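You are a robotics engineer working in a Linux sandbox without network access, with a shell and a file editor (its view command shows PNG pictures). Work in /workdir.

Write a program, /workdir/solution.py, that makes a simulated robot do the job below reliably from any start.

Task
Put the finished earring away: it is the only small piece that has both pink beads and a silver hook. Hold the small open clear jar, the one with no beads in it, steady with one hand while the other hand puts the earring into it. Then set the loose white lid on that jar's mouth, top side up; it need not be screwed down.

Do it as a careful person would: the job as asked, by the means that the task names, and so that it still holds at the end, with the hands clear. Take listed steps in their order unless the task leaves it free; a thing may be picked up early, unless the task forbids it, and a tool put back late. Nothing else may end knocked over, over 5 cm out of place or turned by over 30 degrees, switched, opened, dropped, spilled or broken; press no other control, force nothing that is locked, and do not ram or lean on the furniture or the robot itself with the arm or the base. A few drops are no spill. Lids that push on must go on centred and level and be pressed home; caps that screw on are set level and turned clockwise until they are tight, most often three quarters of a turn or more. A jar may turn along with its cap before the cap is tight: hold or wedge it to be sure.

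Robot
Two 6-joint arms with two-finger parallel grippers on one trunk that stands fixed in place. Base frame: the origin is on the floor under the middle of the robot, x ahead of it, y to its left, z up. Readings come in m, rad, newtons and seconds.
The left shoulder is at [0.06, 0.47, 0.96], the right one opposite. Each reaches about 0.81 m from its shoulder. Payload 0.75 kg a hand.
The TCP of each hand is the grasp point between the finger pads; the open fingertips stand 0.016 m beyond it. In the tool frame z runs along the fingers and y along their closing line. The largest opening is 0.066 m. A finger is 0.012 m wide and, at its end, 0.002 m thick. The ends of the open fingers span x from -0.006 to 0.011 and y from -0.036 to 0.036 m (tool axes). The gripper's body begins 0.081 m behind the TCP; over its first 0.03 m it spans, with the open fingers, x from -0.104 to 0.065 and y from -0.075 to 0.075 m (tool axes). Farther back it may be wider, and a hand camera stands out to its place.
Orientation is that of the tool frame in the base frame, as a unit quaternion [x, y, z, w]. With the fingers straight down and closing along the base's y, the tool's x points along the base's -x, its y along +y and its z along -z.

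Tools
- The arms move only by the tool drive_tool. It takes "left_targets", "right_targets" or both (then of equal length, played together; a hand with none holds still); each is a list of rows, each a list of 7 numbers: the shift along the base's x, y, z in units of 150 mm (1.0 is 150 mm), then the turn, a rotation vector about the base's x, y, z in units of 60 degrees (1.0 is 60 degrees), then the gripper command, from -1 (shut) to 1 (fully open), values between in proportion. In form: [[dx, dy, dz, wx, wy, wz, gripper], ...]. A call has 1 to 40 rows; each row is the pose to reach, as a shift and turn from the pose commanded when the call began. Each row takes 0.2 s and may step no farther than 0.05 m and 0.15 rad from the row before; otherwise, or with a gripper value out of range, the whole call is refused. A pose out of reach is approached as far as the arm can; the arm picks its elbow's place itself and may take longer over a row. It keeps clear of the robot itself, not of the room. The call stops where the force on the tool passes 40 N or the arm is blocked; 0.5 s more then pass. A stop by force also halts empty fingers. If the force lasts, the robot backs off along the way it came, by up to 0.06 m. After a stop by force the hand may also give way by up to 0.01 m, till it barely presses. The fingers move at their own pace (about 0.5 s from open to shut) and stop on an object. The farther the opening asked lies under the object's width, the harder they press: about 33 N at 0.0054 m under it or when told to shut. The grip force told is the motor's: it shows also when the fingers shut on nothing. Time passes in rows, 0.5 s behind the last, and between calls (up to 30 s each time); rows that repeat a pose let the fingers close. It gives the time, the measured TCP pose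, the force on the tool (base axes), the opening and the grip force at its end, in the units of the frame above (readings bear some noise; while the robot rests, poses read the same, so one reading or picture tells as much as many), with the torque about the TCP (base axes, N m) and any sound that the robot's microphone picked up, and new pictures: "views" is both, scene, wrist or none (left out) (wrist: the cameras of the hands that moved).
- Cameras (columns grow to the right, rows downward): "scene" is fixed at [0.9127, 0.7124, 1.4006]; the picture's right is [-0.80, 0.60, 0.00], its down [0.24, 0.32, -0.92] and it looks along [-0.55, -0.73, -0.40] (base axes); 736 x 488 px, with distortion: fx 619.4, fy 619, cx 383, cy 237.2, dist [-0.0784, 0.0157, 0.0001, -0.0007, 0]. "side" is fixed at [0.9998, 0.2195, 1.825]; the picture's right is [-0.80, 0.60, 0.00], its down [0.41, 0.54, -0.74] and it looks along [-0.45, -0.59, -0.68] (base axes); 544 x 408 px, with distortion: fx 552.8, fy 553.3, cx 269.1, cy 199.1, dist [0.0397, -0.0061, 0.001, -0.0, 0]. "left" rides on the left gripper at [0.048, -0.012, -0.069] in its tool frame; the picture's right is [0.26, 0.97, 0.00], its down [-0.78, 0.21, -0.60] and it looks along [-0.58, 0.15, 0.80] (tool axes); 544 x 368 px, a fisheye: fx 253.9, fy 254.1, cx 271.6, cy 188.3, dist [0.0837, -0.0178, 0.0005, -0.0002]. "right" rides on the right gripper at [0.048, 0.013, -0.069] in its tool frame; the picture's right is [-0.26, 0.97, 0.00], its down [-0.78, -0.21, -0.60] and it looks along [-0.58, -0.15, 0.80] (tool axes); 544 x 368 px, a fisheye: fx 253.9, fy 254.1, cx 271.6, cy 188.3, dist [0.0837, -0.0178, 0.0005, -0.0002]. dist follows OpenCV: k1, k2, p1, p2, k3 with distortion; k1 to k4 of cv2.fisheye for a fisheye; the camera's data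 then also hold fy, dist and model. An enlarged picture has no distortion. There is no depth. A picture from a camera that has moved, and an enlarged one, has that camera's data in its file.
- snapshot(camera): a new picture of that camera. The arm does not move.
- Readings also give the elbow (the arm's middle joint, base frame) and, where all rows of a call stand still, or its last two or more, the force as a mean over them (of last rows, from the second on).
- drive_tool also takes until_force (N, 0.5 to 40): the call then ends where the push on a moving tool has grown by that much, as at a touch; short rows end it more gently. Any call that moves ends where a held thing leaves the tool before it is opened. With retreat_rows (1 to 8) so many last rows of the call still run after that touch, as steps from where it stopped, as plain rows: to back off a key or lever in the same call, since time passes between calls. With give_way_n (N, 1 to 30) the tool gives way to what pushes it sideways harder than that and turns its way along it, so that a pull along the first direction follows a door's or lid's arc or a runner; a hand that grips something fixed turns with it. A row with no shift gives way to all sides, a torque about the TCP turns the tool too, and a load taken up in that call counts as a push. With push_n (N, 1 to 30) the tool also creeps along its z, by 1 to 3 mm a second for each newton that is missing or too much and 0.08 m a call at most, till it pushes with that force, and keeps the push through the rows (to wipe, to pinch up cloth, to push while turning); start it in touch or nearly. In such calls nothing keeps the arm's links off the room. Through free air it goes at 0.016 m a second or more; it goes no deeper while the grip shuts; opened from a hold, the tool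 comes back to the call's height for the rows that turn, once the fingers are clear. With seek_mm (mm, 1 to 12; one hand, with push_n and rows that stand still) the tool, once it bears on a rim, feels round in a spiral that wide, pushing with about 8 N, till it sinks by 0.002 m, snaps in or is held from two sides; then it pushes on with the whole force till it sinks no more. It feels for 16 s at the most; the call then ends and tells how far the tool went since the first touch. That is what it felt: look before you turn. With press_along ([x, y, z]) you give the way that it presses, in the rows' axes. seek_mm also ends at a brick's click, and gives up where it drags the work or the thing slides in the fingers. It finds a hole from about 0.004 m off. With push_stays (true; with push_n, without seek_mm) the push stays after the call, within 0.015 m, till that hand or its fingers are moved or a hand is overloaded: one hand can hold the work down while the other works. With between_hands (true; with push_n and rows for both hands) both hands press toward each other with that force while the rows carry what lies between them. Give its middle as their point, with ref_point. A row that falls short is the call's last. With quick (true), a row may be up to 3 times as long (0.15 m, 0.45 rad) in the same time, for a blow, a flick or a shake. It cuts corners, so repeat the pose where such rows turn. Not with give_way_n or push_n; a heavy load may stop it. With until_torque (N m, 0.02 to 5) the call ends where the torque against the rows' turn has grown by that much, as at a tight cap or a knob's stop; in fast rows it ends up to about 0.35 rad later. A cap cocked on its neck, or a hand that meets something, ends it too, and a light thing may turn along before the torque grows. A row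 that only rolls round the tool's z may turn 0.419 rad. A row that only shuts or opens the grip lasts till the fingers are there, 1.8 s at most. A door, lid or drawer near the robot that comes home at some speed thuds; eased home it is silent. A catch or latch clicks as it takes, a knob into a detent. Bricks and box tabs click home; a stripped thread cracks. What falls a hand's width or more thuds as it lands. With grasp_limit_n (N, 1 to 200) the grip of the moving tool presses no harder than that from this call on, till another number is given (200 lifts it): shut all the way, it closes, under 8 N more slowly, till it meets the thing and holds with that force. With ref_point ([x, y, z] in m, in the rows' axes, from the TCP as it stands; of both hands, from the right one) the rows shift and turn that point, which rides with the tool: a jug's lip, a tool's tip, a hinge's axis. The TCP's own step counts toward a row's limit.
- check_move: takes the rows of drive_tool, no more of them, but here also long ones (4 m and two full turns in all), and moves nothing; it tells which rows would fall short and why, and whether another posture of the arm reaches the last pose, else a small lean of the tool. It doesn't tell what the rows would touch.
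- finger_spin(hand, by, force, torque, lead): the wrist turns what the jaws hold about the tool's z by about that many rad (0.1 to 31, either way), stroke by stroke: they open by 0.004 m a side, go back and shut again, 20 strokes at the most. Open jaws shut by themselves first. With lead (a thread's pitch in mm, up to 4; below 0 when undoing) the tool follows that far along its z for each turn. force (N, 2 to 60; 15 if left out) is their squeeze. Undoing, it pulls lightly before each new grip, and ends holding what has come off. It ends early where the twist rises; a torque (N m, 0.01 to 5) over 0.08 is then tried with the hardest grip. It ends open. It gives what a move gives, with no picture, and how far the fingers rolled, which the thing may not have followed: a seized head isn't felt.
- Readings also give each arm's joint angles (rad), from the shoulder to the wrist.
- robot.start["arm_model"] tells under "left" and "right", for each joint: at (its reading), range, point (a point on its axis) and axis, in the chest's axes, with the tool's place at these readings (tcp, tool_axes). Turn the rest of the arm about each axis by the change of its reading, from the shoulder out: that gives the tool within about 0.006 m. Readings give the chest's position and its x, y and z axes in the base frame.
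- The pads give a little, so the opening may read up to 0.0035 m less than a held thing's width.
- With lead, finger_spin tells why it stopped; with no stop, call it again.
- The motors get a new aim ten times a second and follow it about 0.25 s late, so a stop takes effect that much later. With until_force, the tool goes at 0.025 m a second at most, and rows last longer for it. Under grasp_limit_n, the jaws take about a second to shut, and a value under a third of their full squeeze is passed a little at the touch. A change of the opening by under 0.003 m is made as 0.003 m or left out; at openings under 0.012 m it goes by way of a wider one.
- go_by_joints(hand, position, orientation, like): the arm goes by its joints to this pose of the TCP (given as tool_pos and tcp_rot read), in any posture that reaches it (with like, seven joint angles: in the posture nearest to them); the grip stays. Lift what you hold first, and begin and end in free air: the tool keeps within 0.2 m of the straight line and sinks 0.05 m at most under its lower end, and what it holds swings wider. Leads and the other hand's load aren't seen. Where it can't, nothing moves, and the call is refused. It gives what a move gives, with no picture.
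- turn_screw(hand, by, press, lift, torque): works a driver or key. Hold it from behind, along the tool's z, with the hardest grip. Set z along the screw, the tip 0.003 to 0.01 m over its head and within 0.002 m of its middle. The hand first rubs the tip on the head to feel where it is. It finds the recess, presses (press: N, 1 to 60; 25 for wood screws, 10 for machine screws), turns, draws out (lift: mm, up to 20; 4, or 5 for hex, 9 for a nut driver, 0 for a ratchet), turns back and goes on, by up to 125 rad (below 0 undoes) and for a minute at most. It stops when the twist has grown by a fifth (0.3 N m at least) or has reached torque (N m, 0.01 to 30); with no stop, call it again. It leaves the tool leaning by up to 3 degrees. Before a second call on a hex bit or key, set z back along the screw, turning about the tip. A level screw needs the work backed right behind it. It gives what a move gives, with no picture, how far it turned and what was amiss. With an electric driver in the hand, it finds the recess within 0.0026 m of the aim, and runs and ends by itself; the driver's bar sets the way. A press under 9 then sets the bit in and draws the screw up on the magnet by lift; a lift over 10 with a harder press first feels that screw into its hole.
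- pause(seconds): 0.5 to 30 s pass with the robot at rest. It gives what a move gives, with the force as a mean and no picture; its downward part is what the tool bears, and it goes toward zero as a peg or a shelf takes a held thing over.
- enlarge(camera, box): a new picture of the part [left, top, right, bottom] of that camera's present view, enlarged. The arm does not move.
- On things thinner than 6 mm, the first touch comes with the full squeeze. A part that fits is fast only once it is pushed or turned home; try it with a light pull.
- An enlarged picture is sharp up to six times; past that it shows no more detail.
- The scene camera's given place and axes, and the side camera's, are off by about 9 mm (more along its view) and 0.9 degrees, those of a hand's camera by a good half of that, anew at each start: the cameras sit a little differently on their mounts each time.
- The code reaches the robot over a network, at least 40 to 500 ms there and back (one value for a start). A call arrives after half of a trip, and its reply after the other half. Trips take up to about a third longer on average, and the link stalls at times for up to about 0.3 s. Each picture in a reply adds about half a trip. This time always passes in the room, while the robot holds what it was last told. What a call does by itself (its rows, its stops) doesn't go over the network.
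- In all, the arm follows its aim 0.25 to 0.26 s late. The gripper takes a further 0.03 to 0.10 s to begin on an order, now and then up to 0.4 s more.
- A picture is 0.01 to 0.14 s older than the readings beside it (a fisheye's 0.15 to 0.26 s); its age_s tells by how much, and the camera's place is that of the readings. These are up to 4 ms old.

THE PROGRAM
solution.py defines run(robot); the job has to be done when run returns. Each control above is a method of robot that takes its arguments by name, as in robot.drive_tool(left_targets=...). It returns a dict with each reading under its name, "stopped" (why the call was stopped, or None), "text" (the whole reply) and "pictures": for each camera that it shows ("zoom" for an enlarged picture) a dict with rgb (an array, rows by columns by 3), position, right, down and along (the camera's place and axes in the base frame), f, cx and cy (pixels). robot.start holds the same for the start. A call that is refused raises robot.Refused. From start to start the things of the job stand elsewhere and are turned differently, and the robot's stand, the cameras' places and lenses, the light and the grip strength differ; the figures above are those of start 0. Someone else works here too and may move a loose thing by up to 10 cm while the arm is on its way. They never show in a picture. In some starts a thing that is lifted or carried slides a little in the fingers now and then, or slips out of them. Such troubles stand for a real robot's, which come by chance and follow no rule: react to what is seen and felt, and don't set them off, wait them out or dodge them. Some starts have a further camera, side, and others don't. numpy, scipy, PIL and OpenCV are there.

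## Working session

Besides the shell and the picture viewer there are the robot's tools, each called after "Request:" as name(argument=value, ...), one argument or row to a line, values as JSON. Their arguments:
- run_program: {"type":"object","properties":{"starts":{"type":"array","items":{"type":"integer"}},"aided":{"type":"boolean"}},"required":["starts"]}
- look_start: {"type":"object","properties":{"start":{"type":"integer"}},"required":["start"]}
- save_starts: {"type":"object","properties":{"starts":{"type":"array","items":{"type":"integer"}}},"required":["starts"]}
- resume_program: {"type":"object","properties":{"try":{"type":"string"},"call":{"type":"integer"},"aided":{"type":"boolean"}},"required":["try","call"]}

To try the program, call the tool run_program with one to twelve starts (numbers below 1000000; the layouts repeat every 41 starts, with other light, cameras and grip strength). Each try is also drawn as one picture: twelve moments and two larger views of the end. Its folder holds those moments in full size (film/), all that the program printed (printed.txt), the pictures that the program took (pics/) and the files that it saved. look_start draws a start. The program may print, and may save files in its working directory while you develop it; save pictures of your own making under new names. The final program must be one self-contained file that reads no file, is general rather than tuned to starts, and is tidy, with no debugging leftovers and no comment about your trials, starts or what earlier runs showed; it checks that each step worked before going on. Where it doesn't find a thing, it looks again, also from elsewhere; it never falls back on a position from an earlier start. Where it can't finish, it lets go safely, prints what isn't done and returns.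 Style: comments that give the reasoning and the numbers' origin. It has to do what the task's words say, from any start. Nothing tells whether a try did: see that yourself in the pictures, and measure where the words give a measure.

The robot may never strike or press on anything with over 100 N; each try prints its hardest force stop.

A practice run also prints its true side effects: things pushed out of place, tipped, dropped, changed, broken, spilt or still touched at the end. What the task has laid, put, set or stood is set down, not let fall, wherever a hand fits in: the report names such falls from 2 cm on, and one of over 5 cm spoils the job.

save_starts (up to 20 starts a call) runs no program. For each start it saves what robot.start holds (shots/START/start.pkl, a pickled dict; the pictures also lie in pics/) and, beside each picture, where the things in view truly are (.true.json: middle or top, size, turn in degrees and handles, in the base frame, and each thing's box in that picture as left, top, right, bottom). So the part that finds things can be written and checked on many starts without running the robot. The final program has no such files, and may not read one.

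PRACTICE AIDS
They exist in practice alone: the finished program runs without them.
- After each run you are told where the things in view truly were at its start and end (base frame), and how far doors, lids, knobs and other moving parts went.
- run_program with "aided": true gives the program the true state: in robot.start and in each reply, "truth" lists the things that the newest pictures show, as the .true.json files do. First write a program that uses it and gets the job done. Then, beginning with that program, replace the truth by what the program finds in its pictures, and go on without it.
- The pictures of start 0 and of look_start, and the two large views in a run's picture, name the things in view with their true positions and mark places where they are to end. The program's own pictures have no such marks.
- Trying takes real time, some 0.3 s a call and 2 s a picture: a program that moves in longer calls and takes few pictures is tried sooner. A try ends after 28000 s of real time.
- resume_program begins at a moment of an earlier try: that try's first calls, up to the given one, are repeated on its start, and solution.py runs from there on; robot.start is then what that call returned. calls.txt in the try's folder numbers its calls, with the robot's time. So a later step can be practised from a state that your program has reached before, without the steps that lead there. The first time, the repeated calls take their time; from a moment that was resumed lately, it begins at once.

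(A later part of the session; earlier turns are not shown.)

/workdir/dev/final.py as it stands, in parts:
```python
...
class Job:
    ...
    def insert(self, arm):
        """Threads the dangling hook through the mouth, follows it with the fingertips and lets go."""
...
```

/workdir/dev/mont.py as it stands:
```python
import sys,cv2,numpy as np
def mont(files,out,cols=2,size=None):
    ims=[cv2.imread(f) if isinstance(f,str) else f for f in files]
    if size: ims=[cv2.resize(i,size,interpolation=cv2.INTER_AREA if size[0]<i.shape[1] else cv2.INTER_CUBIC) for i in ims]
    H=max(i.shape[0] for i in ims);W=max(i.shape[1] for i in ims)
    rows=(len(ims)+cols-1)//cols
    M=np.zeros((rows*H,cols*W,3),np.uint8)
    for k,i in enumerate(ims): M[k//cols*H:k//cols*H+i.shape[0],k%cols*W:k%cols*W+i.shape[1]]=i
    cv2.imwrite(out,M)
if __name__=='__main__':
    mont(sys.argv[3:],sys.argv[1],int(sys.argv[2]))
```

View /workdir/runs/058_start287/film.png

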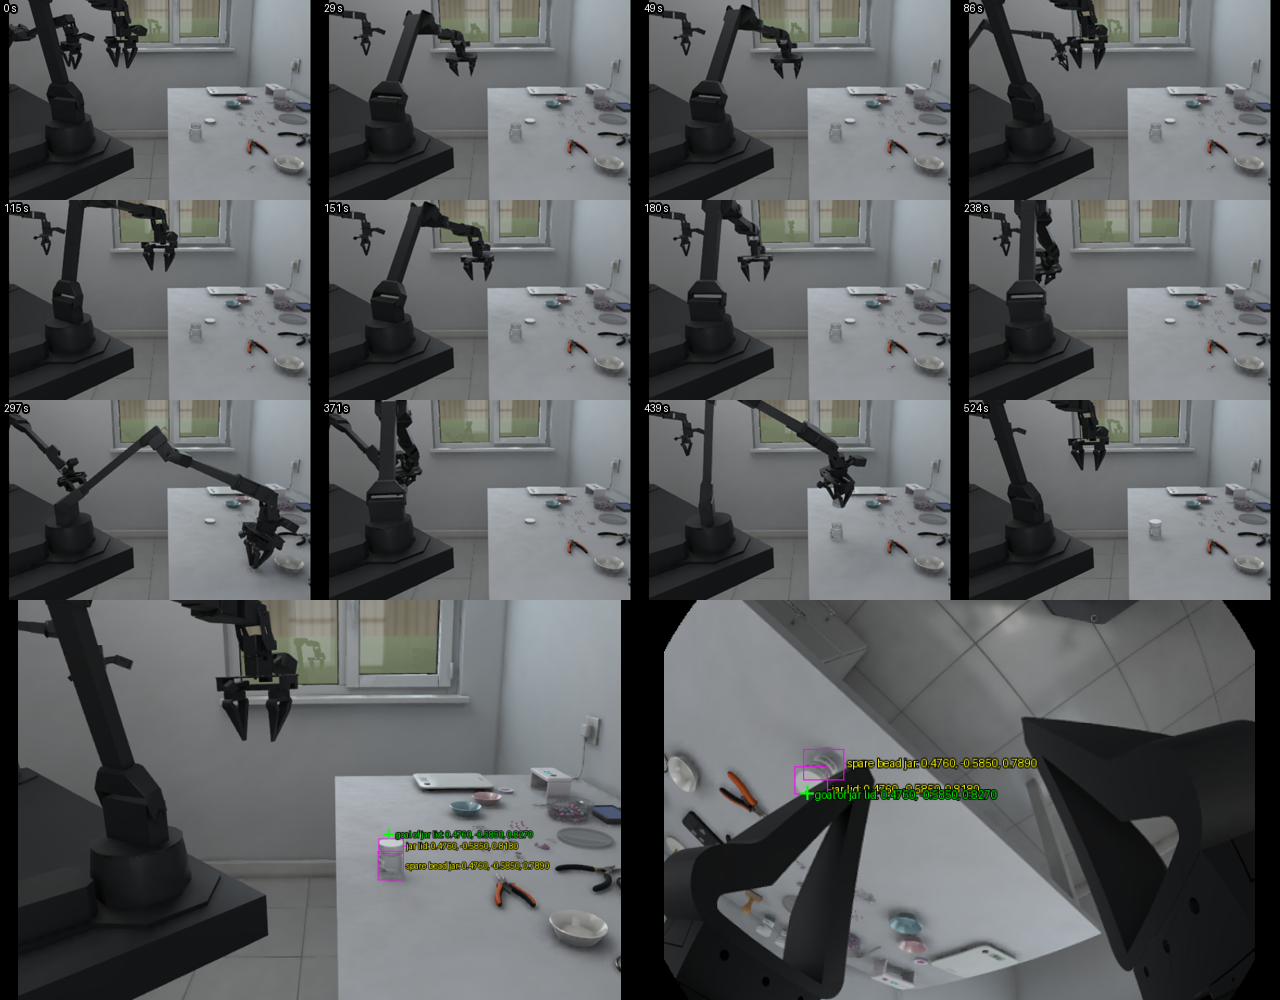

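View /workdir/runs/058_start280/film.png

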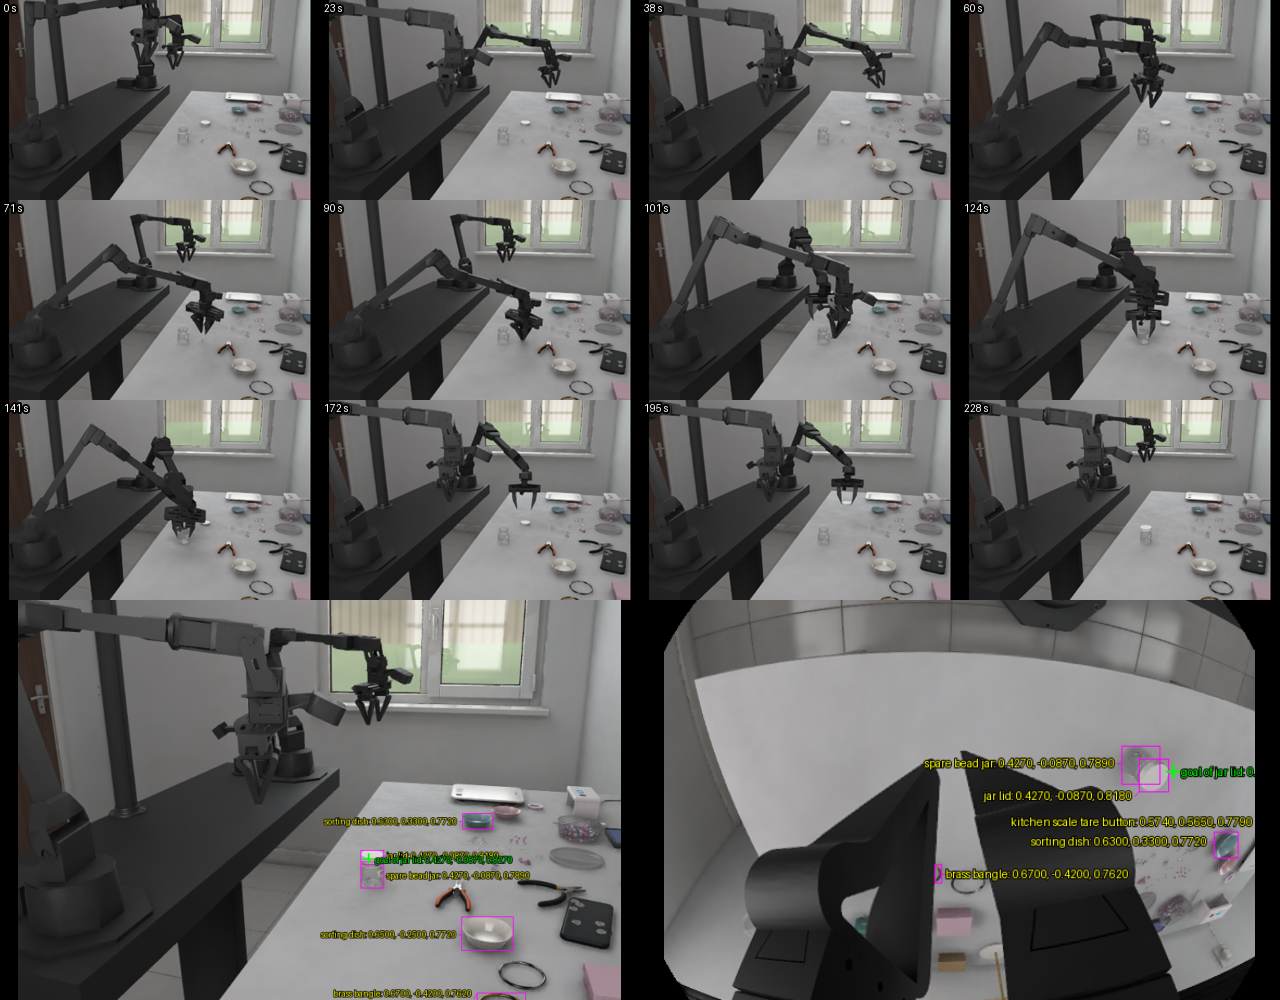

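Request:
run_program(
  starts=[290,291,292,293,294,295,296,297,298,299,300,301],
)

```text
start 290: the program ran to its end; ended at 216 s after 93 calls; force stops 0; side effects: none; picture: runs/059_start290/film.png
truly, at the start (base frame, m): spare bead jar middle [0.442, -0.079, 0.789], turned 125.0 degrees; bead earring middle [0.407, -0.151, 0.761], turned 1.0 degrees; jar lid middle [0.38, 0.12, 0.766], turned -90.0 degrees; bead drop middle [0.41, -0.166, 0.763], turned to -60.6 degrees (shut -125.0, open 125.0); round-nose pliers handle middle [0.482, -0.105, 0.766], turned to -0.0 degrees (shut 0.0, open 15.0); round-nose pliers middle [0.507, -0.102, 0.766], turned -90.0 degrees; sorting dish middle [0.55, -0.25, 0.772], turned -90.0 degrees; bead link middle [0.572, 0.063, 0.763], turned 66.0 degrees; bead link middle [0.628, 0.109, 0.763], turned 145.0 degrees; bead link middle [0.631, 0.095, 0.763], turned 101.0 degrees; bead link middle [0.636, 0.086, 0.763], turned 51.0 degrees; steel bangle middle [0.6, -0.335, 0.762], turned -90.0 degrees
truly, at the end (base frame, m): spare bead jar middle [0.451, -0.086, 0.789], turned 122.0 degrees; bead earring middle [0.447, -0.088, 0.765], turned 124.0 degrees; jar lid middle [0.451, -0.086, 0.818], turned -100.0 degrees; sorting dish middle [0.53, 0.33, 0.772], turned -90.0 degrees; sponge middle [0.53, -0.53, 0.776]; brass bangle middle [0.57, -0.42, 0.762], turned -90.0 degrees; sorting dish middle [0.55, -0.25, 0.772], turned -90.0 degrees; sorting dish middle [0.61, 0.42, 0.772], turned -90.0 degrees; steel bangle middle [0.6, -0.335, 0.762], turned -90.0 degrees; head pin middle [0.543, 0.214, 0.761], turned -174.0 degrees; head pin middle [0.547, 0.213, 0.761], turned -169.0 degrees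; head pin middle [0.551, 0.215, 0.761], turned -165.0 degrees; head pin middle [0.555, 0.216, 0.761], turned -161.0 degrees; ear hook middle [0.543, 0.155, 0.761], turned -35.0 degrees; kitchen scale middle [0.56, 0.62, 0.769], turned -90.0 degrees; water jug middle [0.58, -0.675, 0.832], turned -70.0 degrees
truly, parts that move: bead drop turns from -125 (shut) to 125 (open) degrees: -60.6 at the start, -124.2 to -7.2 on the way, -122.9 at the end; round-nose pliers handle turns from 0 (shut) to 15 (open) degrees: -0 at the start, -0 to -0 on the way, -0 at the end; flat-nose pliers handle turns from 0 (shut) to 24 (open) degrees: -0 at the start, -0 to -0 on the way, -0 at the end; hook eye turns from 0 (shut) to 70 (open) degrees: -0 at the start, -0 to -0 on the way, -0 at the end; hook eye turns from 0 (shut) to 70 (open) degrees: -0 at the start, -0 to -0 on the way, -0 at the end

start 291: the program ran to its end; ended at 249 s after 103 calls; force stops 0; side effects: none; picture: runs/059_start291/film.png
truly, at the start (base frame, m): spare bead jar middle [0.348, -0.017, 0.789], turned -85.0 degrees; jar lid middle [0.38, 0.22, 0.766], turned -90.0 degrees; bead drop middle [0.408, 0.013, 0.763], turned to -60.6 degrees (shut -125.0, open 125.0); round-nose pliers handle middle [0.482, -0.005, 0.766], turned to -0.0 degrees (shut 0.0, open 15.0); round-nose pliers middle [0.507, -0.001, 0.766], turned -90.0 degrees; sorting dish middle [0.55, -0.15, 0.772], turned -90.0 degrees; ear hook middle [0.555, 0.176, 0.761], turned -29.0 degrees; bead link middle [0.572, 0.163, 0.763], turned 66.0 degrees; ear hook middle [0.571, 0.15, 0.761], turned -5.0 degrees; ear hook middle [0.57, 0.145, 0.761], turned -92.0 degrees; ear hook middle [0.571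, 0.12, 0.761], turned 9.0 degrees; ear hook middle [0.57, 0.119, 0.761], turned -166.0 degrees; sorting dish middle [0.53, 0.43, 0.772], turned -90.0 degrees; steel bangle middle [0.6, -0.235, 0.762], turned -90.0 degrees; brass bangle middle [0.57, -0.32, 0.762], turned -90.0 degrees
truly, at the end (base frame, m): spare bead jar middle [0.329, -0.097, 0.789], turned -88.0 degrees; jar lid middle [0.329, -0.097, 0.818], turned -42.0 degrees; sponge middle [0.53, -0.43, 0.776]; sorting dish middle [0.53, 0.43, 0.772], turned -90.0 degrees; brass bangle middle [0.57, -0.32, 0.762], turned -90.0 degrees; water jug middle [0.58, -0.575, 0.832], turned -70.0 degrees; bead drop middle [0.342, -0.094, 0.767], turned to -119.5 degrees (shut -125.0, open 125.0); sorting dish middle [0.61, 0.52, 0.772], turned -90.0 degrees; steel bangle middle [0.6, -0.235, 0.762], turned -90.0 degrees; sorting dish middle [0.55, -0.15, 0.772], turned -90.0 degrees; ear hook middle [0.555, 0.176, 0.761], turned -29.0 degrees; bead link middle [0.572, 0.163, 0.763], turned 66.0 degrees; ear hook middle [0.571, 0.15, 0.761], turned -5.0 degrees; ear hook middle [0.57, 0.145, 0.761], turned -92.0 degrees
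truly, parts that move: bead drop turns from -125 (shut) to 125 (open) degrees: -60.6 at the start, -119.5 to -7.2 on the way, -119.5 at the end; round-nose pliers handle turns from 0 (shut) to 15 (open) degrees: -0 at the start, -0 to -0 on the way, -0 at the end; flat-nose pliers handle turns from 0 (shut) to 24 (open) degrees: -0 at the start, -0 to -0 on the way, -0 at the end
stow_earring: the jar is not where it was

start 292: the program ran to its end; ended at 297 s after 125 calls; force stops 0; side effects: none; picture: runs/059_start292/film.png
truly, at the start (base frame, m): spare bead jar middle [0.479, 0.096, 0.789], turned -142.0 degrees; bead earring middle [0.439, -0.156, 0.761], turned -146.0 degrees; jar lid middle [0.53, 0.17, 0.766], turned -90.0 degrees; bead drop middle [0.428, -0.144, 0.763], turned to -60.6 degrees (shut -125.0, open 125.0); round-nose pliers handle middle [0.632, -0.055, 0.766], turned to -0.0 degrees (shut 0.0, open 15.0); round-nose pliers middle [0.657, -0.051, 0.766], turned -90.0 degrees
truly, at the end (base frame, m): spare bead jar middle [0.446, 0.062, 0.789], turned -143.0 degrees; bead earring middle [0.442, 0.06, 0.765], turned 122.0 degrees; jar lid middle [0.446, 0.062, 0.818], turned -107.0 degrees; sorting dish middle [0.68, 0.38, 0.772], turned -90.0 degrees; sponge middle [0.68, -0.48, 0.776]; bead drop middle [0.436, 0.054, 0.767], turned to -123.6 degrees (shut -125.0, open 125.0); kitchen scale tare button middle [0.624, 0.615, 0.779], slid to -0.0 (shut 0.0, open 0.002)
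truly, parts that move: bead drop turns from -125 (shut) to 125 (open) degrees: -60.6 at the start, -123.6 to -10.5 on the way, -123.6 at the end; round-nose pliers handle turns from 0 (shut) to 15 (open) degrees: -0 at the start, -0 to -0 on the way, -0 at the end; kitchen scale tare button slides from 0 (shut) to 2 (open) mm: -0 at the start, -0 to -0 on the way, -0 at the end; flat-nose pliers handle turns from 0 (shut) to 24 (open) degrees: -0 at the start, -0 to -0 on the way, -0 at the end; pin end turns from 0 (shut) to 85 (open) degrees: -0 at the start, -0 to -0 on the way, -0 at the end; pin end turns from 0 (shut) to 85 (open) degrees: -0 at the start, -0 to -0 on the way, -0 at the end; pin end turns from 0 (shut) to 85 (open) degrees: -0 at the start, -0 to -0 on the way, -0 at the end

start 293: the program ran to its end; ended at 225 s after 90 calls; force stops 0; side effects: none; picture: runs/059_start293/film.png
truly, at the start (base frame, m): spare bead jar middle [0.381, 0.073, 0.789], turned 116.0 degrees; bead earring middle [0.386, -0.083, 0.761], turned -149.0 degrees; jar lid middle [0.38, 0.17, 0.766], turned -90.0 degrees; bead drop middle [0.375, -0.07, 0.763], turned to -60.6 degrees (shut -125.0, open 125.0); sorting dish middle [0.53, 0.38, 0.772], turned -90.0 degrees; round-nose pliers handle middle [0.482, -0.055, 0.766], turned to -0.0 degrees (shut 0.0, open 15.0); bead link middle [0.572, 0.113, 0.763], turned 66.0 degrees; round-nose pliers middle [0.507, -0.052, 0.766], turned -90.0 degrees; sorting dish middle [0.55, -0.2, 0.772], turned -90.0 degrees; sorting dish middle [0.61, 0.47, 0.772], turned -90.0 degrees
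truly, at the end (base frame, m): spare bead jar middle [0.386, 0.078, 0.789], turned 117.0 degrees; bead earring middle [0.376, 0.075, 0.768], turned 50.0 degrees; jar lid middle [0.386, 0.078, 0.818], turned -50.0 degrees; sorting dish middle [0.53, 0.38, 0.772], turned -90.0 degrees; sponge middle [0.53, -0.48, 0.776]; brass bangle middle [0.57, -0.37, 0.762], turned -90.0 degrees; kitchen scale tare button middle [0.474, 0.615, 0.779], slid to -0.0 (shut 0.0, open 0.002); sorting dish middle [0.61, 0.47, 0.772], turned -90.0 degrees; sorting dish middle [0.55, -0.2, 0.772], turned -90.0 degrees; steel bangle middle [0.6, -0.285, 0.762], turned -90.0 degrees; water jug middle [0.58, -0.625, 0.832], turned -70.0 degrees; bead drop middle [0.373, 0.087, 0.773], turned to -95.6 degrees (shut -125.0, open 125.0); kitchen scale middle [0.56, 0.67, 0.769], turned -90.0 degrees; round-nose pliers handle middle [0.482, -0.055, 0.766], turned to -0.0 degrees (shut 0.0, open 15.0)
truly, parts that move: bead drop turns from -125 (shut) to 125 (open) degrees: -60.6 at the start, -106.8 to 48.5 on the way, -95.6 at the end; round-nose pliers handle turns from 0 (shut) to 15 (open) degrees: -0 at the start, -0 to -0 on the way, -0 at the end; flat-nose pliers handle turns from 0 (shut) to 24 (open) degrees: -0 at the start, -0 to -0 on the way, -0 at the end; kitchen scale tare button slides from 0 (shut) to 2 (open) mm: -0 at the start, -0 to -0 on the way, -0 at the end; hook eye turns from 0 (shut) to 70 (open) degrees: -0 at the start, -0 to -0 on the way, -0 at the end; hook eye turns from 0 (shut) to 70 (open) degrees: -0 at the start, -0 to -0 on the way, -0 at the end; hook eye turns from 0 (shut) to 70 (open) degrees: -0 at the start, -0 to -0 on the way, -0 at the end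; hook eye turns from 0 (shut) to 70 (open) degrees: -0 at the start, -0 to -0 on the way, -0 at the end

start 294: the program ran to its end; ended at 777 s after 261 calls; force stops 0; side effects: jar spare tipped; jar spare was pushed out of place; jar spare/cap was dropped, not set down; picture: runs/059_start294/film.png
truly, at the start (base frame, m): spare bead jar middle [0.342, 0.024, 0.789], turned 150.0 degrees; bead earring middle [0.281, -0.094, 0.761], turned 158.0 degrees; jar lid middle [0.38, 0.17, 0.766], turned -90.0 degrees; bead drop middle [0.284, -0.079, 0.763], turned to -60.6 degrees (shut -125.0, open 125.0); round-nose pliers handle middle [0.482, -0.055, 0.766], turned to -0.0 degrees (shut 0.0, open 15.0); round-nose pliers middle [0.507, -0.051, 0.766], turned -90.0 degrees; ear hook middle [0.555, 0.126, 0.761], turned -29.0 degrees; sorting dish middle [0.55, -0.2, 0.772], turned -90.0 degrees; bead link middle [0.572, 0.113, 0.763], turned 66.0 degrees; ear hook middle [0.571, 0.1, 0.761], turned -5.0 degrees; ear hook middle [0.57, 0.095, 0.761], turned -92.0 degrees; ear hook middle [0.571, 0.07, 0.761], turned 9.0 degrees; ear hook middle [0.57, 0.069, 0.761], turned -166.0 degrees
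truly, at the end (base frame, m): spare bead jar middle [0.283, 0.036, 0.782], turned -84.0 degrees; bead earring middle [0.298, 0.041, 0.772], turned -142.0 degrees; jar lid middle [0.253, 0.034, 0.782], turned -86.0 degrees; sorting dish middle [0.53, 0.38, 0.772], turned -90.0 degrees; sponge middle [0.53, -0.48, 0.776]; brass bangle middle [0.57, -0.37, 0.762], turned -90.0 degrees; sorting dish middle [0.61, 0.47, 0.772], turned -90.0 degrees; water jug middle [0.58, -0.625, 0.832], turned -70.0 degrees; sorting dish middle [0.55, -0.2, 0.772], turned -90.0 degrees; steel bangle middle [0.6, -0.285, 0.762], turned -90.0 degrees; ear hook middle [0.555, 0.126, 0.761], turned -29.0 degrees; kitchen scale middle [0.56, 0.67, 0.769], turned -90.0 degrees; bead drop middle [0.3, 0.029, 0.77], turned to -125.0 degrees (shut -125.0, open 125.0)
truly, parts that move: bead drop turns from -125 (shut) to 125 (open) degrees: -60.6 at the start, -125 to -15.2 on the way, -125 at the end; round-nose pliers handle turns from 0 (shut) to 15 (open) degrees: -0 at the start, -0 to -0 on the way, -0 at the end; flat-nose pliers handle turns from 0 (shut) to 24 (open) degrees: -0 at the start, -0 to -0 on the way, -0 at the end; kitchen scale tare button slides from 0 (shut) to 2 (open) mm: -0 at the start, -0 to -0 on the way, -0 at the end; cleaner start key slides from 0 (shut) to 2 (open) mm: -0 at the start, -0 to -0 on the way, -0 at the end; cleaner time key slides from 0 (shut) to 2 (open) mm: -0 at the start, -0 to -0 on the way, -0 at the end; cleaner lid turns from 0 (shut) to 100 (open) degrees: -0 at the start, -0 to -0 on the way, -0 at the end; resin lamp key slides from 0 (shut) to 2 (open) mm: -0 at the start, -0 to -0 on the way, -0 at the end
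close_jar: the lid is not seated
close_jar: the right hand was stopped: stopped in row 6 (right hand): the held thing left the tool; the commanded pose is now the measured one
close_jar: the lid was not found
close_jar: the lid was not found
Not done: the earring is in the jar, but the lid is not seated on it.

start 295: the program ran to its end; ended at 217 s after 104 calls; force stops 0; side effects: none; picture: runs/059_start295/film.png
truly, at the start (base frame, m): spare bead jar middle [0.319, -0.076, 0.789], turned -57.0 degrees; bead earring middle [0.485, -0.119, 0.761], turned 128.0 degrees; jar lid middle [0.43, 0.07, 0.766], turned -90.0 degrees; bead drop middle [0.496, -0.107, 0.763], turned to -60.6 degrees (shut -125.0, open 125.0); sorting dish middle [0.58, 0.28, 0.772], turned -90.0 degrees; round-nose pliers handle middle [0.532, -0.155, 0.766], turned to -0.0 degrees (shut 0.0, open 15.0); round-nose pliers middle [0.557, -0.152, 0.766], turned -90.0 degrees
truly, at the end (base frame, m): spare bead jar middle [0.313, -0.083, 0.789], turned -55.0 degrees; bead earring middle [0.311, -0.077, 0.765], turned -133.0 degrees; jar lid middle [0.313, -0.083, 0.818], turned -82.0 degrees; kitchen scale tare button middle [0.524, 0.515, 0.779], slid to -0.0 (shut 0.0, open 0.002); sorting dish middle [0.58, 0.28, 0.772], turned -90.0 degrees; sorting dish middle [0.6, -0.3, 0.772], turned -90.0 degrees; brass bangle middle [0.62, -0.47, 0.762], turned -90.0 degrees; sponge middle [0.58, -0.58, 0.776]; round-nose pliers handle middle [0.532, -0.155, 0.766], turned to -0.0 degrees (shut 0.0, open 15.0); bead drop middle [0.306, -0.07, 0.767], turned to -124.9 degrees (shut -125.0, open 125.0); steel bangle middle [0.65, -0.385, 0.762], turned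 -90.0 degrees; round-nose pliers middle [0.557, -0.152, 0.766], turned -90.0 degrees; kitchen scale middle [0.61, 0.57, 0.769], turned -90.0 degrees; sorting dish middle [0.66, 0.37, 0.772], turned -90.0 degrees; head pin middle [0.568, 0.164, 0.761], turned 160.0 degrees; head pin middle [0.581, 0.163, 0.761], turned 174.0 degrees
truly, parts that move: bead drop turns from -125 (shut) to 125 (open) degrees: -60.6 at the start, -124.9 to -13.9 on the way, -124.9 at the end; round-nose pliers handle turns from 0 (shut) to 15 (open) degrees: -0 at the start, -0 to -0 on the way, -0 at the end; flat-nose pliers handle turns from 0 (shut) to 24 (open) degrees: -0 at the start, -0 to -0 on the way, -0 at the end; kitchen scale tare button slides from 0 (shut) to 2 (open) mm: -0 at the start, -0 to -0 on the way, -0 at the end

start 296: the program ran to its end; ended at 316 s after 136 calls; force stops 0; side effects: none; picture: runs/059_start296/film.png
truly, at the start (base frame, m): spare bead jar middle [0.358, 0.065, 0.789], turned 154.0 degrees; bead earring middle [0.272, -0.096, 0.761], turned 47.0 degrees; jar lid middle [0.38, 0.17, 0.766], turned -90.0 degrees; bead drop middle [0.286, -0.105, 0.763], turned to -60.6 degrees (shut -125.0, open 125.0); round-nose pliers handle middle [0.482, -0.055, 0.766], turned to -0.0 degrees (shut 0.0, open 15.0); round-nose pliers middle [0.507, -0.051, 0.766], turned -90.0 degrees; sorting dish middle [0.55, -0.2, 0.772], turned -90.0 degrees; sorting dish middle [0.53, 0.38, 0.772], turned -90.0 degrees; steel bangle middle [0.6, -0.285, 0.762], turned -90.0 degrees; bead link middle [0.628, 0.159, 0.763], turned 145.0 degrees; heart charm middle [0.7, -0.122, 0.77], turned 20.0 degrees; bead link middle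 [0.644, 0.154, 0.763], turned 134.0 degrees; flat-nose pliers handle middle [0.684, 0.025, 0.764], turned to -0.0 degrees (shut 0.0, open 24.0); flat-nose pliers middle [0.689, -0.014, 0.765], turned -90.0 degrees; heart charm middle [0.71, -0.041, 0.77], turned -172.0 degrees; brass bangle middle [0.57, -0.37, 0.762], turned -90.0 degrees
truly, at the end (base frame, m): spare bead jar middle [0.358, 0.057, 0.789], turned 154.0 degrees; bead earring middle [0.354, 0.062, 0.765], turned -146.0 degrees; jar lid middle [0.358, 0.057, 0.818], turned -58.0 degrees; sorting dish middle [0.53, 0.38, 0.772], turned -90.0 degrees; sponge middle [0.53, -0.48, 0.776]; brass bangle middle [0.57, -0.37, 0.762], turned -90.0 degrees; sorting dish middle [0.61, 0.47, 0.772], turned -90.0 degrees; sorting dish middle [0.55, -0.2, 0.772], turned -90.0 degrees; water jug middle [0.58, -0.625, 0.832], turned -70.0 degrees; steel bangle middle [0.6, -0.285, 0.762], turned -90.0 degrees; bead drop middle [0.35, 0.071, 0.767], turned to -114.8 degrees (shut -125.0, open 125.0); kitchen scale middle [0.56, 0.67, 0.769], turned -90.0 degrees
truly, parts that move: bead drop turns from -125 (shut) to 125 (open) degrees: -60.6 at the start, -125 to -13.6 on the way, -114.8 at the end; round-nose pliers handle turns from 0 (shut) to 15 (open) degrees: -0 at the start, -0 to -0 on the way, -0 at the end; flat-nose pliers handle turns from 0 (shut) to 24 (open) degrees: -0 at the start, -0 to -0 on the way, -0 at the end; hook eye turns from 0 (shut) to 70 (open) degrees: -0 at the start, -0 to -0 on the way, -0 at the end
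close_jar: the lid is not seated

start 297: the program ran to its end; ended at 260 s after 113 calls; force stops 0; side effects: none; picture: runs/059_start297/film.png
truly, at the start (base frame, m): spare bead jar middle [0.451, -0.116, 0.789], turned -101.0 degrees; jar lid middle [0.48, 0.12, 0.766], turned -90.0 degrees; bead drop middle [0.513, -0.215, 0.763], turned to -60.6 degrees (shut -125.0, open 125.0); round-nose pliers handle middle [0.582, -0.105, 0.766], turned to -0.0 degrees (shut 0.0, open 15.0); round-nose pliers middle [0.607, -0.102, 0.766], turned -90.0 degrees; sorting dish middle [0.65, -0.25, 0.772], turned -90.0 degrees
truly, at the end (base frame, m): spare bead jar middle [0.43, -0.06, 0.789], turned -95.0 degrees; bead earring middle [0.427, -0.061, 0.765], turned 137.0 degrees; jar lid middle [0.43, -0.06, 0.818], turned -83.0 degrees; kitchen scale tare button middle [0.574, 0.565, 0.779], slid to -0.0 (shut 0.0, open 0.002); sorting dish middle [0.63, 0.33, 0.772], turned -90.0 degrees; sponge middle [0.63, -0.53, 0.776]; bead drop middle [0.42, -0.069, 0.767], turned to -106.5 degrees (shut -125.0, open 125.0); brass bangle middle [0.67, -0.42, 0.762], turned -90.0 degrees; sorting dish middle [0.65, -0.25, 0.772], turned -90.0 degrees
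truly, parts that move: bead drop turns from -125 (shut) to 125 (open) degrees: -60.6 at the start, -106.5 to -10.8 on the way, -106.5 at the end; round-nose pliers handle turns from 0 (shut) to 15 (open) degrees: -0 at the start, -0 to -0 on the way, -0 at the end; flat-nose pliers handle turns from 0 (shut) to 24 (open) degrees: -0 at the start, -0 to -0 on the way, -0 at the end; kitchen scale tare button slides from 0 (shut) to 2 (open) mm: -0 at the start, -0 to -0 on the way, -0 at the end

start 298: the program ran to its end; ended at 235 s after 98 calls; force stops 0; side effects: none; picture: runs/059_start298/film.png
truly, at the start (base frame, m): spare bead jar middle [0.315, 0.05, 0.789], turned 26.0 degrees; bead earring middle [0.366, -0.066, 0.761], turned -53.0 degrees; jar lid middle [0.38, 0.12, 0.766], turned -90.0 degrees; bead drop middle [0.354, -0.077, 0.763], turned to -60.6 degrees (shut -125.0, open 125.0); round-nose pliers handle middle [0.482, -0.105, 0.766], turned to -0.0 degrees (shut 0.0, open 15.0); round-nose pliers middle [0.507, -0.102, 0.766], turned -90.0 degrees; ear hook middle [0.571, 0.019, 0.761], turned 9.0 degrees; ear hook middle [0.57, 0.019, 0.761], turned -166.0 degrees; sorting dish middle [0.55, -0.25, 0.772], turned -90.0 degrees; ear hook middle [0.571, 0.05, 0.761], turned -5.0 degrees; ear hook middle [0.555, 0.076, 0.761], turned -29.0 degrees; bead link middle [0.572, 0.063, 0.763], turned 66.0 degrees; ear hook middle [0.543, 0.155, 0.761], turned -35.0 degrees; ear hook middle [0.583, 0.137, 0.761], turned -151.0 degrees; ear hook middle [0.587, 0.141, 0.761], turned -1.0 degrees; flat-nose pliers handle middle [0.684, -0.025, 0.764], turned to -0.0 degrees (shut 0.0, open 24.0)
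truly, at the end (base frame, m): spare bead jar middle [0.327, 0.056, 0.789], turned 27.0 degrees; bead earring middle [0.325, 0.06, 0.765], turned -150.0 degrees; jar lid middle [0.327, 0.056, 0.818], turned -130.0 degrees; sorting dish middle [0.53, 0.33, 0.772], turned -90.0 degrees; kitchen scale tare button middle [0.474, 0.565, 0.779], slid to -0.0 (shut 0.0, open 0.002); sponge middle [0.53, -0.53, 0.776]; brass bangle middle [0.57, -0.42, 0.762], turned -90.0 degrees; sorting dish middle [0.55, -0.25, 0.772], turned -90.0 degrees; head pin middle [0.518, 0.214, 0.761], turned 160.0 degrees; head pin middle [0.526, 0.213, 0.761], turned 169.0 degrees; head pin middle [0.531, 0.213, 0.761], turned 174.0 degrees; head pin middle [0.535, 0.216, 0.761], turned 178.0 degrees; steel bangle middle [0.6, -0.335, 0.762], turned -90.0 degrees; sorting dish middle [0.61, 0.42, 0.772], turned -90.0 degrees; head pin middle [0.539, 0.213, 0.761], turned -178.0 degrees; head pin middle [0.543, 0.214, 0.761], turned -174.0 degrees
truly, parts that move: bead drop turns from -125 (shut) to 125 (open) degrees: -60.6 at the start, -117 to -11.6 on the way, -117 at the end; round-nose pliers handle turns from 0 (shut) to 15 (open) degrees: -0 at the start, -0 to -0 on the way, -0 at the end; flat-nose pliers handle turns from 0 (shut) to 24 (open) degrees: -0 at the start, -0 to -0 on the way, -0 at the end; hook eye turns from 0 (shut) to 70 (open) degrees: -0 at the start, -0 to -0 on the way, -0 at the end; hook eye turns from 0 (shut) to 70 (open) degrees: -0 at the start, -0 to -0 on the way, -0 at the end; hook eye turns from 0 (shut) to 70 (open) degrees: -0 at the start, -0 to -0 on the way, -0 at the end; kitchen scale tare button slides from 0 (shut) to 2 (open) mm: -0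 at the start, -0 to -0 on the way, -0 at the end; hook eye turns from 0 (shut) to 70 (open) degrees: -0 at the start, -0 to -0 on the way, -0 at the end

start 299: the program ran to its end; ended at 247 s after 107 calls; force stops 0; side effects: none; picture: runs/059_start299/film.png
truly, at the start (base frame, m): spare bead jar middle [0.354, 0.037, 0.789], turned 52.0 degrees; bead earring middle [0.332, -0.059, 0.761], turned 173.0 degrees; jar lid middle [0.38, 0.12, 0.766], turned -90.0 degrees; bead drop middle [0.331, -0.043, 0.763], turned to -60.6 degrees (shut -125.0, open 125.0); round-nose pliers handle middle [0.482, -0.105, 0.766], turned to -0.0 degrees (shut 0.0, open 15.0); round-nose pliers middle [0.507, -0.102, 0.766], turned -90.0 degrees; head pin middle [0.518, 0.214, 0.761], turned 160.0 degrees; head pin middle [0.522, 0.214, 0.761], turned 164.0 degrees; head pin middle [0.526, 0.213, 0.761], turned 169.0 degrees; ear hook middle [0.543, 0.155, 0.761], turned -35.0 degrees; head pin middle [0.531, 0.213, 0.761], turned 174.0 degrees; head pin middle [0.535, 0.216, 0.761], turned 178.0 degrees; head pin middle [0.539, 0.213, 0.761], turned -178.0 degrees; head pin middle [0.543, 0.214, 0.761], turned -174.0 degrees; head pin middle [0.547, 0.213, 0.761], turned -169.0 degrees; head pin middle [0.551, 0.215, 0.761], turned -165.0 degrees
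truly, at the end (base frame, m): spare bead jar middle [0.346, 0.036, 0.789], turned 50.0 degrees; bead earring middle [0.343, 0.031, 0.765], turned 104.0 degrees; jar lid middle [0.346, 0.036, 0.818], turned -48.0 degrees; sorting dish middle [0.53, 0.33, 0.772], turned -90.0 degrees; kitchen scale tare button middle [0.474, 0.565, 0.779], slid to -0.0 (shut 0.0, open 0.002); sponge middle [0.53, -0.53, 0.776]; brass bangle middle [0.57, -0.42, 0.762], turned -90.0 degrees; sorting dish middle [0.55, -0.25, 0.772], turned -90.0 degrees; head pin middle [0.518, 0.214, 0.761], turned 160.0 degrees; head pin middle [0.522, 0.214, 0.761], turned 164.0 degrees; head pin middle [0.526, 0.213, 0.761], turned 169.0 degrees; head pin middle [0.531, 0.213, 0.761], turned 174.0 degrees; head pin middle [0.535, 0.216, 0.761], turned 178.0 degrees; sorting dish middle [0.61, 0.42, 0.772], turned -90.0 degrees; steel bangle middle [0.6, -0.335, 0.762], turned -90.0 degrees; head pin middle [0.539, 0.213, 0.761], turned -178.0 degrees
truly, parts that move: bead drop turns from -125 (shut) to 125 (open) degrees: -60.6 at the start, -125 to -14.9 on the way, -123.9 at the end; round-nose pliers handle turns from 0 (shut) to 15 (open) degrees: -0 at the start, -0 to -0 on the way, -0 at the end; kitchen scale tare button slides from 0 (shut) to 2 (open) mm: -0 at the start, -0 to -0 on the way, -0 at the end

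start 300: the program ran to its end; ended at 249 s after 111 calls; force stops 0; side effects: none; picture: runs/059_start300/film.png
truly, at the start (base frame, m): spare bead jar middle [0.418, -0.059, 0.789], turned 63.0 degrees; bead earring middle [0.434, -0.178, 0.761], turned 148.0 degrees; jar lid middle [0.43, 0.17, 0.766], turned -90.0 degrees; bead drop middle [0.44, -0.163, 0.763], turned to -60.6 degrees (shut -125.0, open 125.0); round-nose pliers handle middle [0.532, -0.055, 0.766], turned to -0.0 degrees (shut 0.0, open 15.0); round-nose pliers middle [0.557, -0.052, 0.766], turned -90.0 degrees; bead link middle [0.622, 0.113, 0.763], turned 66.0 degrees; bead link middle [0.681, 0.145, 0.763], turned 101.0 degrees; sorting dish middle [0.58, 0.38, 0.772], turned -90.0 degrees; bead link middle [0.686, 0.136, 0.763], turned 51.0 degrees; sorting dish middle [0.6, -0.2, 0.772], turned -90.0 degrees
truly, at the end (base frame, m): spare bead jar middle [0.412, -0.064, 0.789], turned 62.0 degrees; bead earring middle [0.411, -0.067, 0.765], turned 121.0 degrees; jar lid middle [0.412, -0.064, 0.818], turned -66.0 degrees; sorting dish middle [0.58, 0.38, 0.772], turned -90.0 degrees; sponge middle [0.58, -0.48, 0.776]; brass bangle middle [0.62, -0.37, 0.762], turned -90.0 degrees; bead drop middle [0.403, -0.073, 0.767], turned to -108.0 degrees (shut -125.0, open 125.0); sorting dish middle [0.6, -0.2, 0.772], turned -90.0 degrees; water jug middle [0.63, -0.625, 0.832], turned -70.0 degrees; sorting dish middle [0.66, 0.47, 0.772], turned -90.0 degrees; steel bangle middle [0.65, -0.285, 0.762], turned -90.0 degrees
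truly, parts that move: bead drop turns from -125 (shut) to 125 (open) degrees: -60.6 at the start, -108 to -12 on the way, -108 at the end; round-nose pliers handle turns from 0 (shut) to 15 (open) degrees: -0 at the start, -0 to -0 on the way, -0 at the end; flat-nose pliers handle turns from 0 (shut) to 24 (open) degrees: -0 at the start, -0 to -0 on the way, -0 at the end; kitchen scale tare button slides from 0 (shut) to 2 (open) mm: -0 at the start, -0 to -0 on the way, -0 at the end
close_jar: the jar is not where it was

start 301: the program ran to its end; ended at 220 s after 95 calls; force stops 0; side effects: none; picture: runs/059_start301/film.png
truly, at the start (base frame, m): spare bead jar middle [0.427, -0.083, 0.789], turned 16.0 degrees; bead earring middle [0.379, -0.213, 0.761], turned 29.0 degrees; jar lid middle [0.43, 0.17, 0.766], turned -90.0 degrees; bead drop middle [0.389, -0.226, 0.763], turned to -60.6 degrees (shut -125.0, open 125.0); sorting dish middle [0.6, -0.2, 0.772], turned -90.0 degrees; round-nose pliers handle middle [0.532, -0.055, 0.766], turned to -0.0 degrees (shut 0.0, open 15.0); round-nose pliers middle [0.557, -0.052, 0.766], turned -90.0 degrees
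truly, at the end (base frame, m): spare bead jar middle [0.439, -0.079, 0.789], turned 10.0 degrees; bead earring middle [0.435, -0.084, 0.765], turned 109.0 degrees; jar lid middle [0.439, -0.079, 0.818], turned -31.0 degrees; sorting dish middle [0.58, 0.38, 0.772], turned -90.0 degrees; sponge middle [0.58, -0.48, 0.776]; brass bangle middle [0.62, -0.37, 0.762], turned -90.0 degrees; bead drop middle [0.428, -0.088, 0.767], turned to -124.4 degrees (shut -125.0, open 125.0); sorting dish middle [0.6, -0.2, 0.772], turned -90.0 degrees; sorting dish middle [0.66, 0.47, 0.772], turned -90.0 degrees; water jug middle [0.63, -0.625, 0.832], turned -70.0 degrees; steel bangle middle [0.65, -0.285, 0.762], turned -90.0 degrees
truly, parts that move: bead drop turns from -125 (shut) to 125 (open) degrees: -60.6 at the start, -124.4 to -12.7 on the way, -124.4 at the end; round-nose pliers handle turns from 0 (shut) to 15 (open) degrees: -0 at the start, -0 to -0 on the way, -0 at the end; flat-nose pliers handle turns from 0 (shut) to 24 (open) degrees: -0 at the start, -0 to -0 on the way, -0 at the end; kitchen scale tare button slides from 0 (shut) to 2 (open) mm: -0 at the start, -0 to -0 on the way, -0 at the end
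```

```bash
cd /workdir; for s in 059_start294 059_start296 058_start287; do echo == $s; ls runs/$s/pics | grep png | tr '\n' ' ' | cut -c1-1500; echo; done; sed -n 80,125p runs/059_start294/calls.txt | cut -c1-200
```

```text
== 059_start294
000_left.png 000_right.png 000_scene.png 000_side.png 004_left.png 005_zoom.png 010_right.png 011_zoom.png 016_left.png 017_zoom.png 022_right.png 023_zoom.png 026_zoom.png 030_zoom.png 032_zoom.png 041_zoom.png 049_zoom.png 053_zoom.png 059_left.png 063_zoom.png 066_zoom.png 076_left.png 082_left.png 083_zoom.png 087_zoom.png 090_zoom.png 103_zoom.png 104_zoom.png 107_zoom.png 108_zoom.png 118_zoom.png 124_zoom.png 130_zoom.png 135_zoom.png 138_zoom.png 150_zoom.png 151_left.png 153_left.png 155_zoom.png 159_right.png 161_zoom.png 163_right.png 166_right.png 168_right.png 170_zoom.png 174_left.png 177_right.png 180_left.png 184_right.png 187_left.png 191_right.png 195_left.png 198_right.png 202_left.png 205_right.png 208_left.png 210_left.png 211_zoom.png 215_right.png 218_left.png 222_right.png 225_left.png 231_zoom.png 232_left.png 234_left.png 236_zoom.png 239_left.png 240_zoom.png 243_right.png 245_right.png 247_right.png 249_zoom.png 252_right.png 254_right.png 256_zoom.png 259_left.png 262_right.png 266_left.png 269_right.png 272_left.png 276_right.png 279_left.png 283_right.png 286_left.png 289_right.png 292_left.png 296_right.png 299_left.png 302_right.png 306_left.png 

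== 059_start296
000_left.png 000_right.png 000_scene.png 000_side.png 004_left.png 005_zoom.png 010_right.png 011_zoom.png 016_left.png 017_zoom.png 021_right.png 022_zoom.png 026_zoom.png 029_zoom.png 035_zoom.png 043_zoom.png 053_zoom.png 061_zoom.png 063_zoom.png 071_left.png 074_zoom.png 077_zoom.png 088_left.png 094_left.png 095_zoom.png 099_zoom.png 101_zoom.png 113_zoom.png 114_zoom.png 116_zoom.png 117_zoom.png 121_zoom.png 122_zoom.png 130_zoom.png 136_zoom.png 140_zoom.png 145_zoom.png 148_zoom.png 155_zoom.png 

== 058_start287
000_left.png 000_right.png 000_scene.png 000_side.png 004_right.png 005_zoom.png 009_right.png 011_right.png 014_zoom.png 016_right.png 019_right.png 021_zoom.png 024_right.png 027_right.png 029_right.png 032_zoom.png 036_left.png 038_left.png 041_zoom.png 043_left.png 046_left.png 048_left.png 051_zoom.png 055_right.png 058_right.png 060_zoom.png 063_right.png 067_left.png 069_left.png 072_zoom.png 076_right.png 078_right.png 081_zoom.png 085_left.png 089_right.png 091_right.png 093_zoom.png 096_right.png 098_right.png 100_zoom.png 103_right.png 105_right.png 106_zoom.png 109_right.png 110_zoom.png 111_zoom.png 112_right.png 114_zoom.png 117_zoom.png 125_zoom.png 129_zoom.png 141_right.png 142_zoom.png 145_zoom.png 147_zoom.png 149_zoom.png 156_zoom.png 167_zoom.png 170_left.png 173_zoom.png 176_zoom.png 185_left.png 187_zoom.png 189_zoom.png 208_right.png 209_zoom.png 213_zoom.png 215_zoom.png 226_zoom.png 227_zoom.png 231_zoom.png 232_zoom.png 239_zoom.png 245_zoom.png 249_zoom.png 252_zoom.png 255_zoom.png 260_zoom.png 

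80 196.0 s enlarge
81 200.8 s drive_tool
82 201.0 s enlarge
83 202.0 s enlarge
84 206.2 s drive_tool
85 207.9 s drive_tool
86 209.4 s drive_tool
87 210.9 s drive_tool
88 212.5 s drive_tool
89 214.0 s drive_tool
90 215.5 s drive_tool
91 217.8 s drive_tool
92 218.0 s enlarge
93 224.1 s drive_tool
94 226.3 s drive_tool
95 228.9 s drive_tool
96 230.9 s drive_tool
97 231.2 s enlarge
98 233.7 s drive_tool
99 235.4 s drive_tool
100 236.5 s drive_tool
101 239.6 s drive_tool
102 239.8 s enlarge
103 247.5 s drive_tool
104 252.4 s drive_tool
105 254.1 s drive_tool
106 254.3 s enlarge
107 258.1 s drive_tool
108 259.8 s drive_tool
109 260.0 s enlarge
110 263.9 s drive_tool
111 265.4 s drive_tool
112 266.9 s drive_tool
113 269.2 s drive_tool
114 272.2 s drive_tool
115 273.3 s drive_tool
116 274.4 s drive_tool
117 279.5 s drive_tool
118 284.0 s drive_tool
119 284.2 s enlarge
120 286.2 s snapshot
121 291.1 s drive_tool
122 291.3 s snapshot
123 296.0 s drive_tool
124 296.2 s enlarge
125 302.1 s drive_tool
```

```bash
cd /workdir && cat > /tmp/v.py <<'E'
import sys; sys.path.insert(0,'/workdir/dev')
from mont import mont
import cv2
ims=[]
for run,ns in (('059_start294',(108,118,124,130,135,138,150)),('059_start296',(122,130,136,140,145,148,155)),('058_start287',(232,239,245,249,252,255,260))):
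    for n in ns:
        im=cv2.resize(cv2.imread(f'/workdir/runs/{run}/pics/{n:03d}_zoom.png'),(280,280),interpolation=cv2.INTER_AREA)
        cv2.putText(im,f'{run[-3:]} {n}',(5,20),0,.6,(0,0,255),2);ims.append(im)
mont(ims,'/tmp/m3.png',7)
E
python /tmp/v.py; ls runs/059_start294/film; head -c 600 runs/059_start294/pics/124_zoom.json
```

```text
00_0s.png
01_31s.png
02_72s.png
03_95s.png
04_123s.png
05_164s.png
06_236s.png
07_302s.png
08_387s.png
09_488s.png
10_680s.png
11_777s.png
{"position": [0.2971, 0.0821, 0.9178], "right": [0.6924, 0.7059, 0.1494], "down": [0.289, -0.4609, 0.8391], "along": [0.6611, -0.5378, -0.5231], "f": 613.3, "cx": 310.4, "cy": 542.0, "age_s": 0.178}
```

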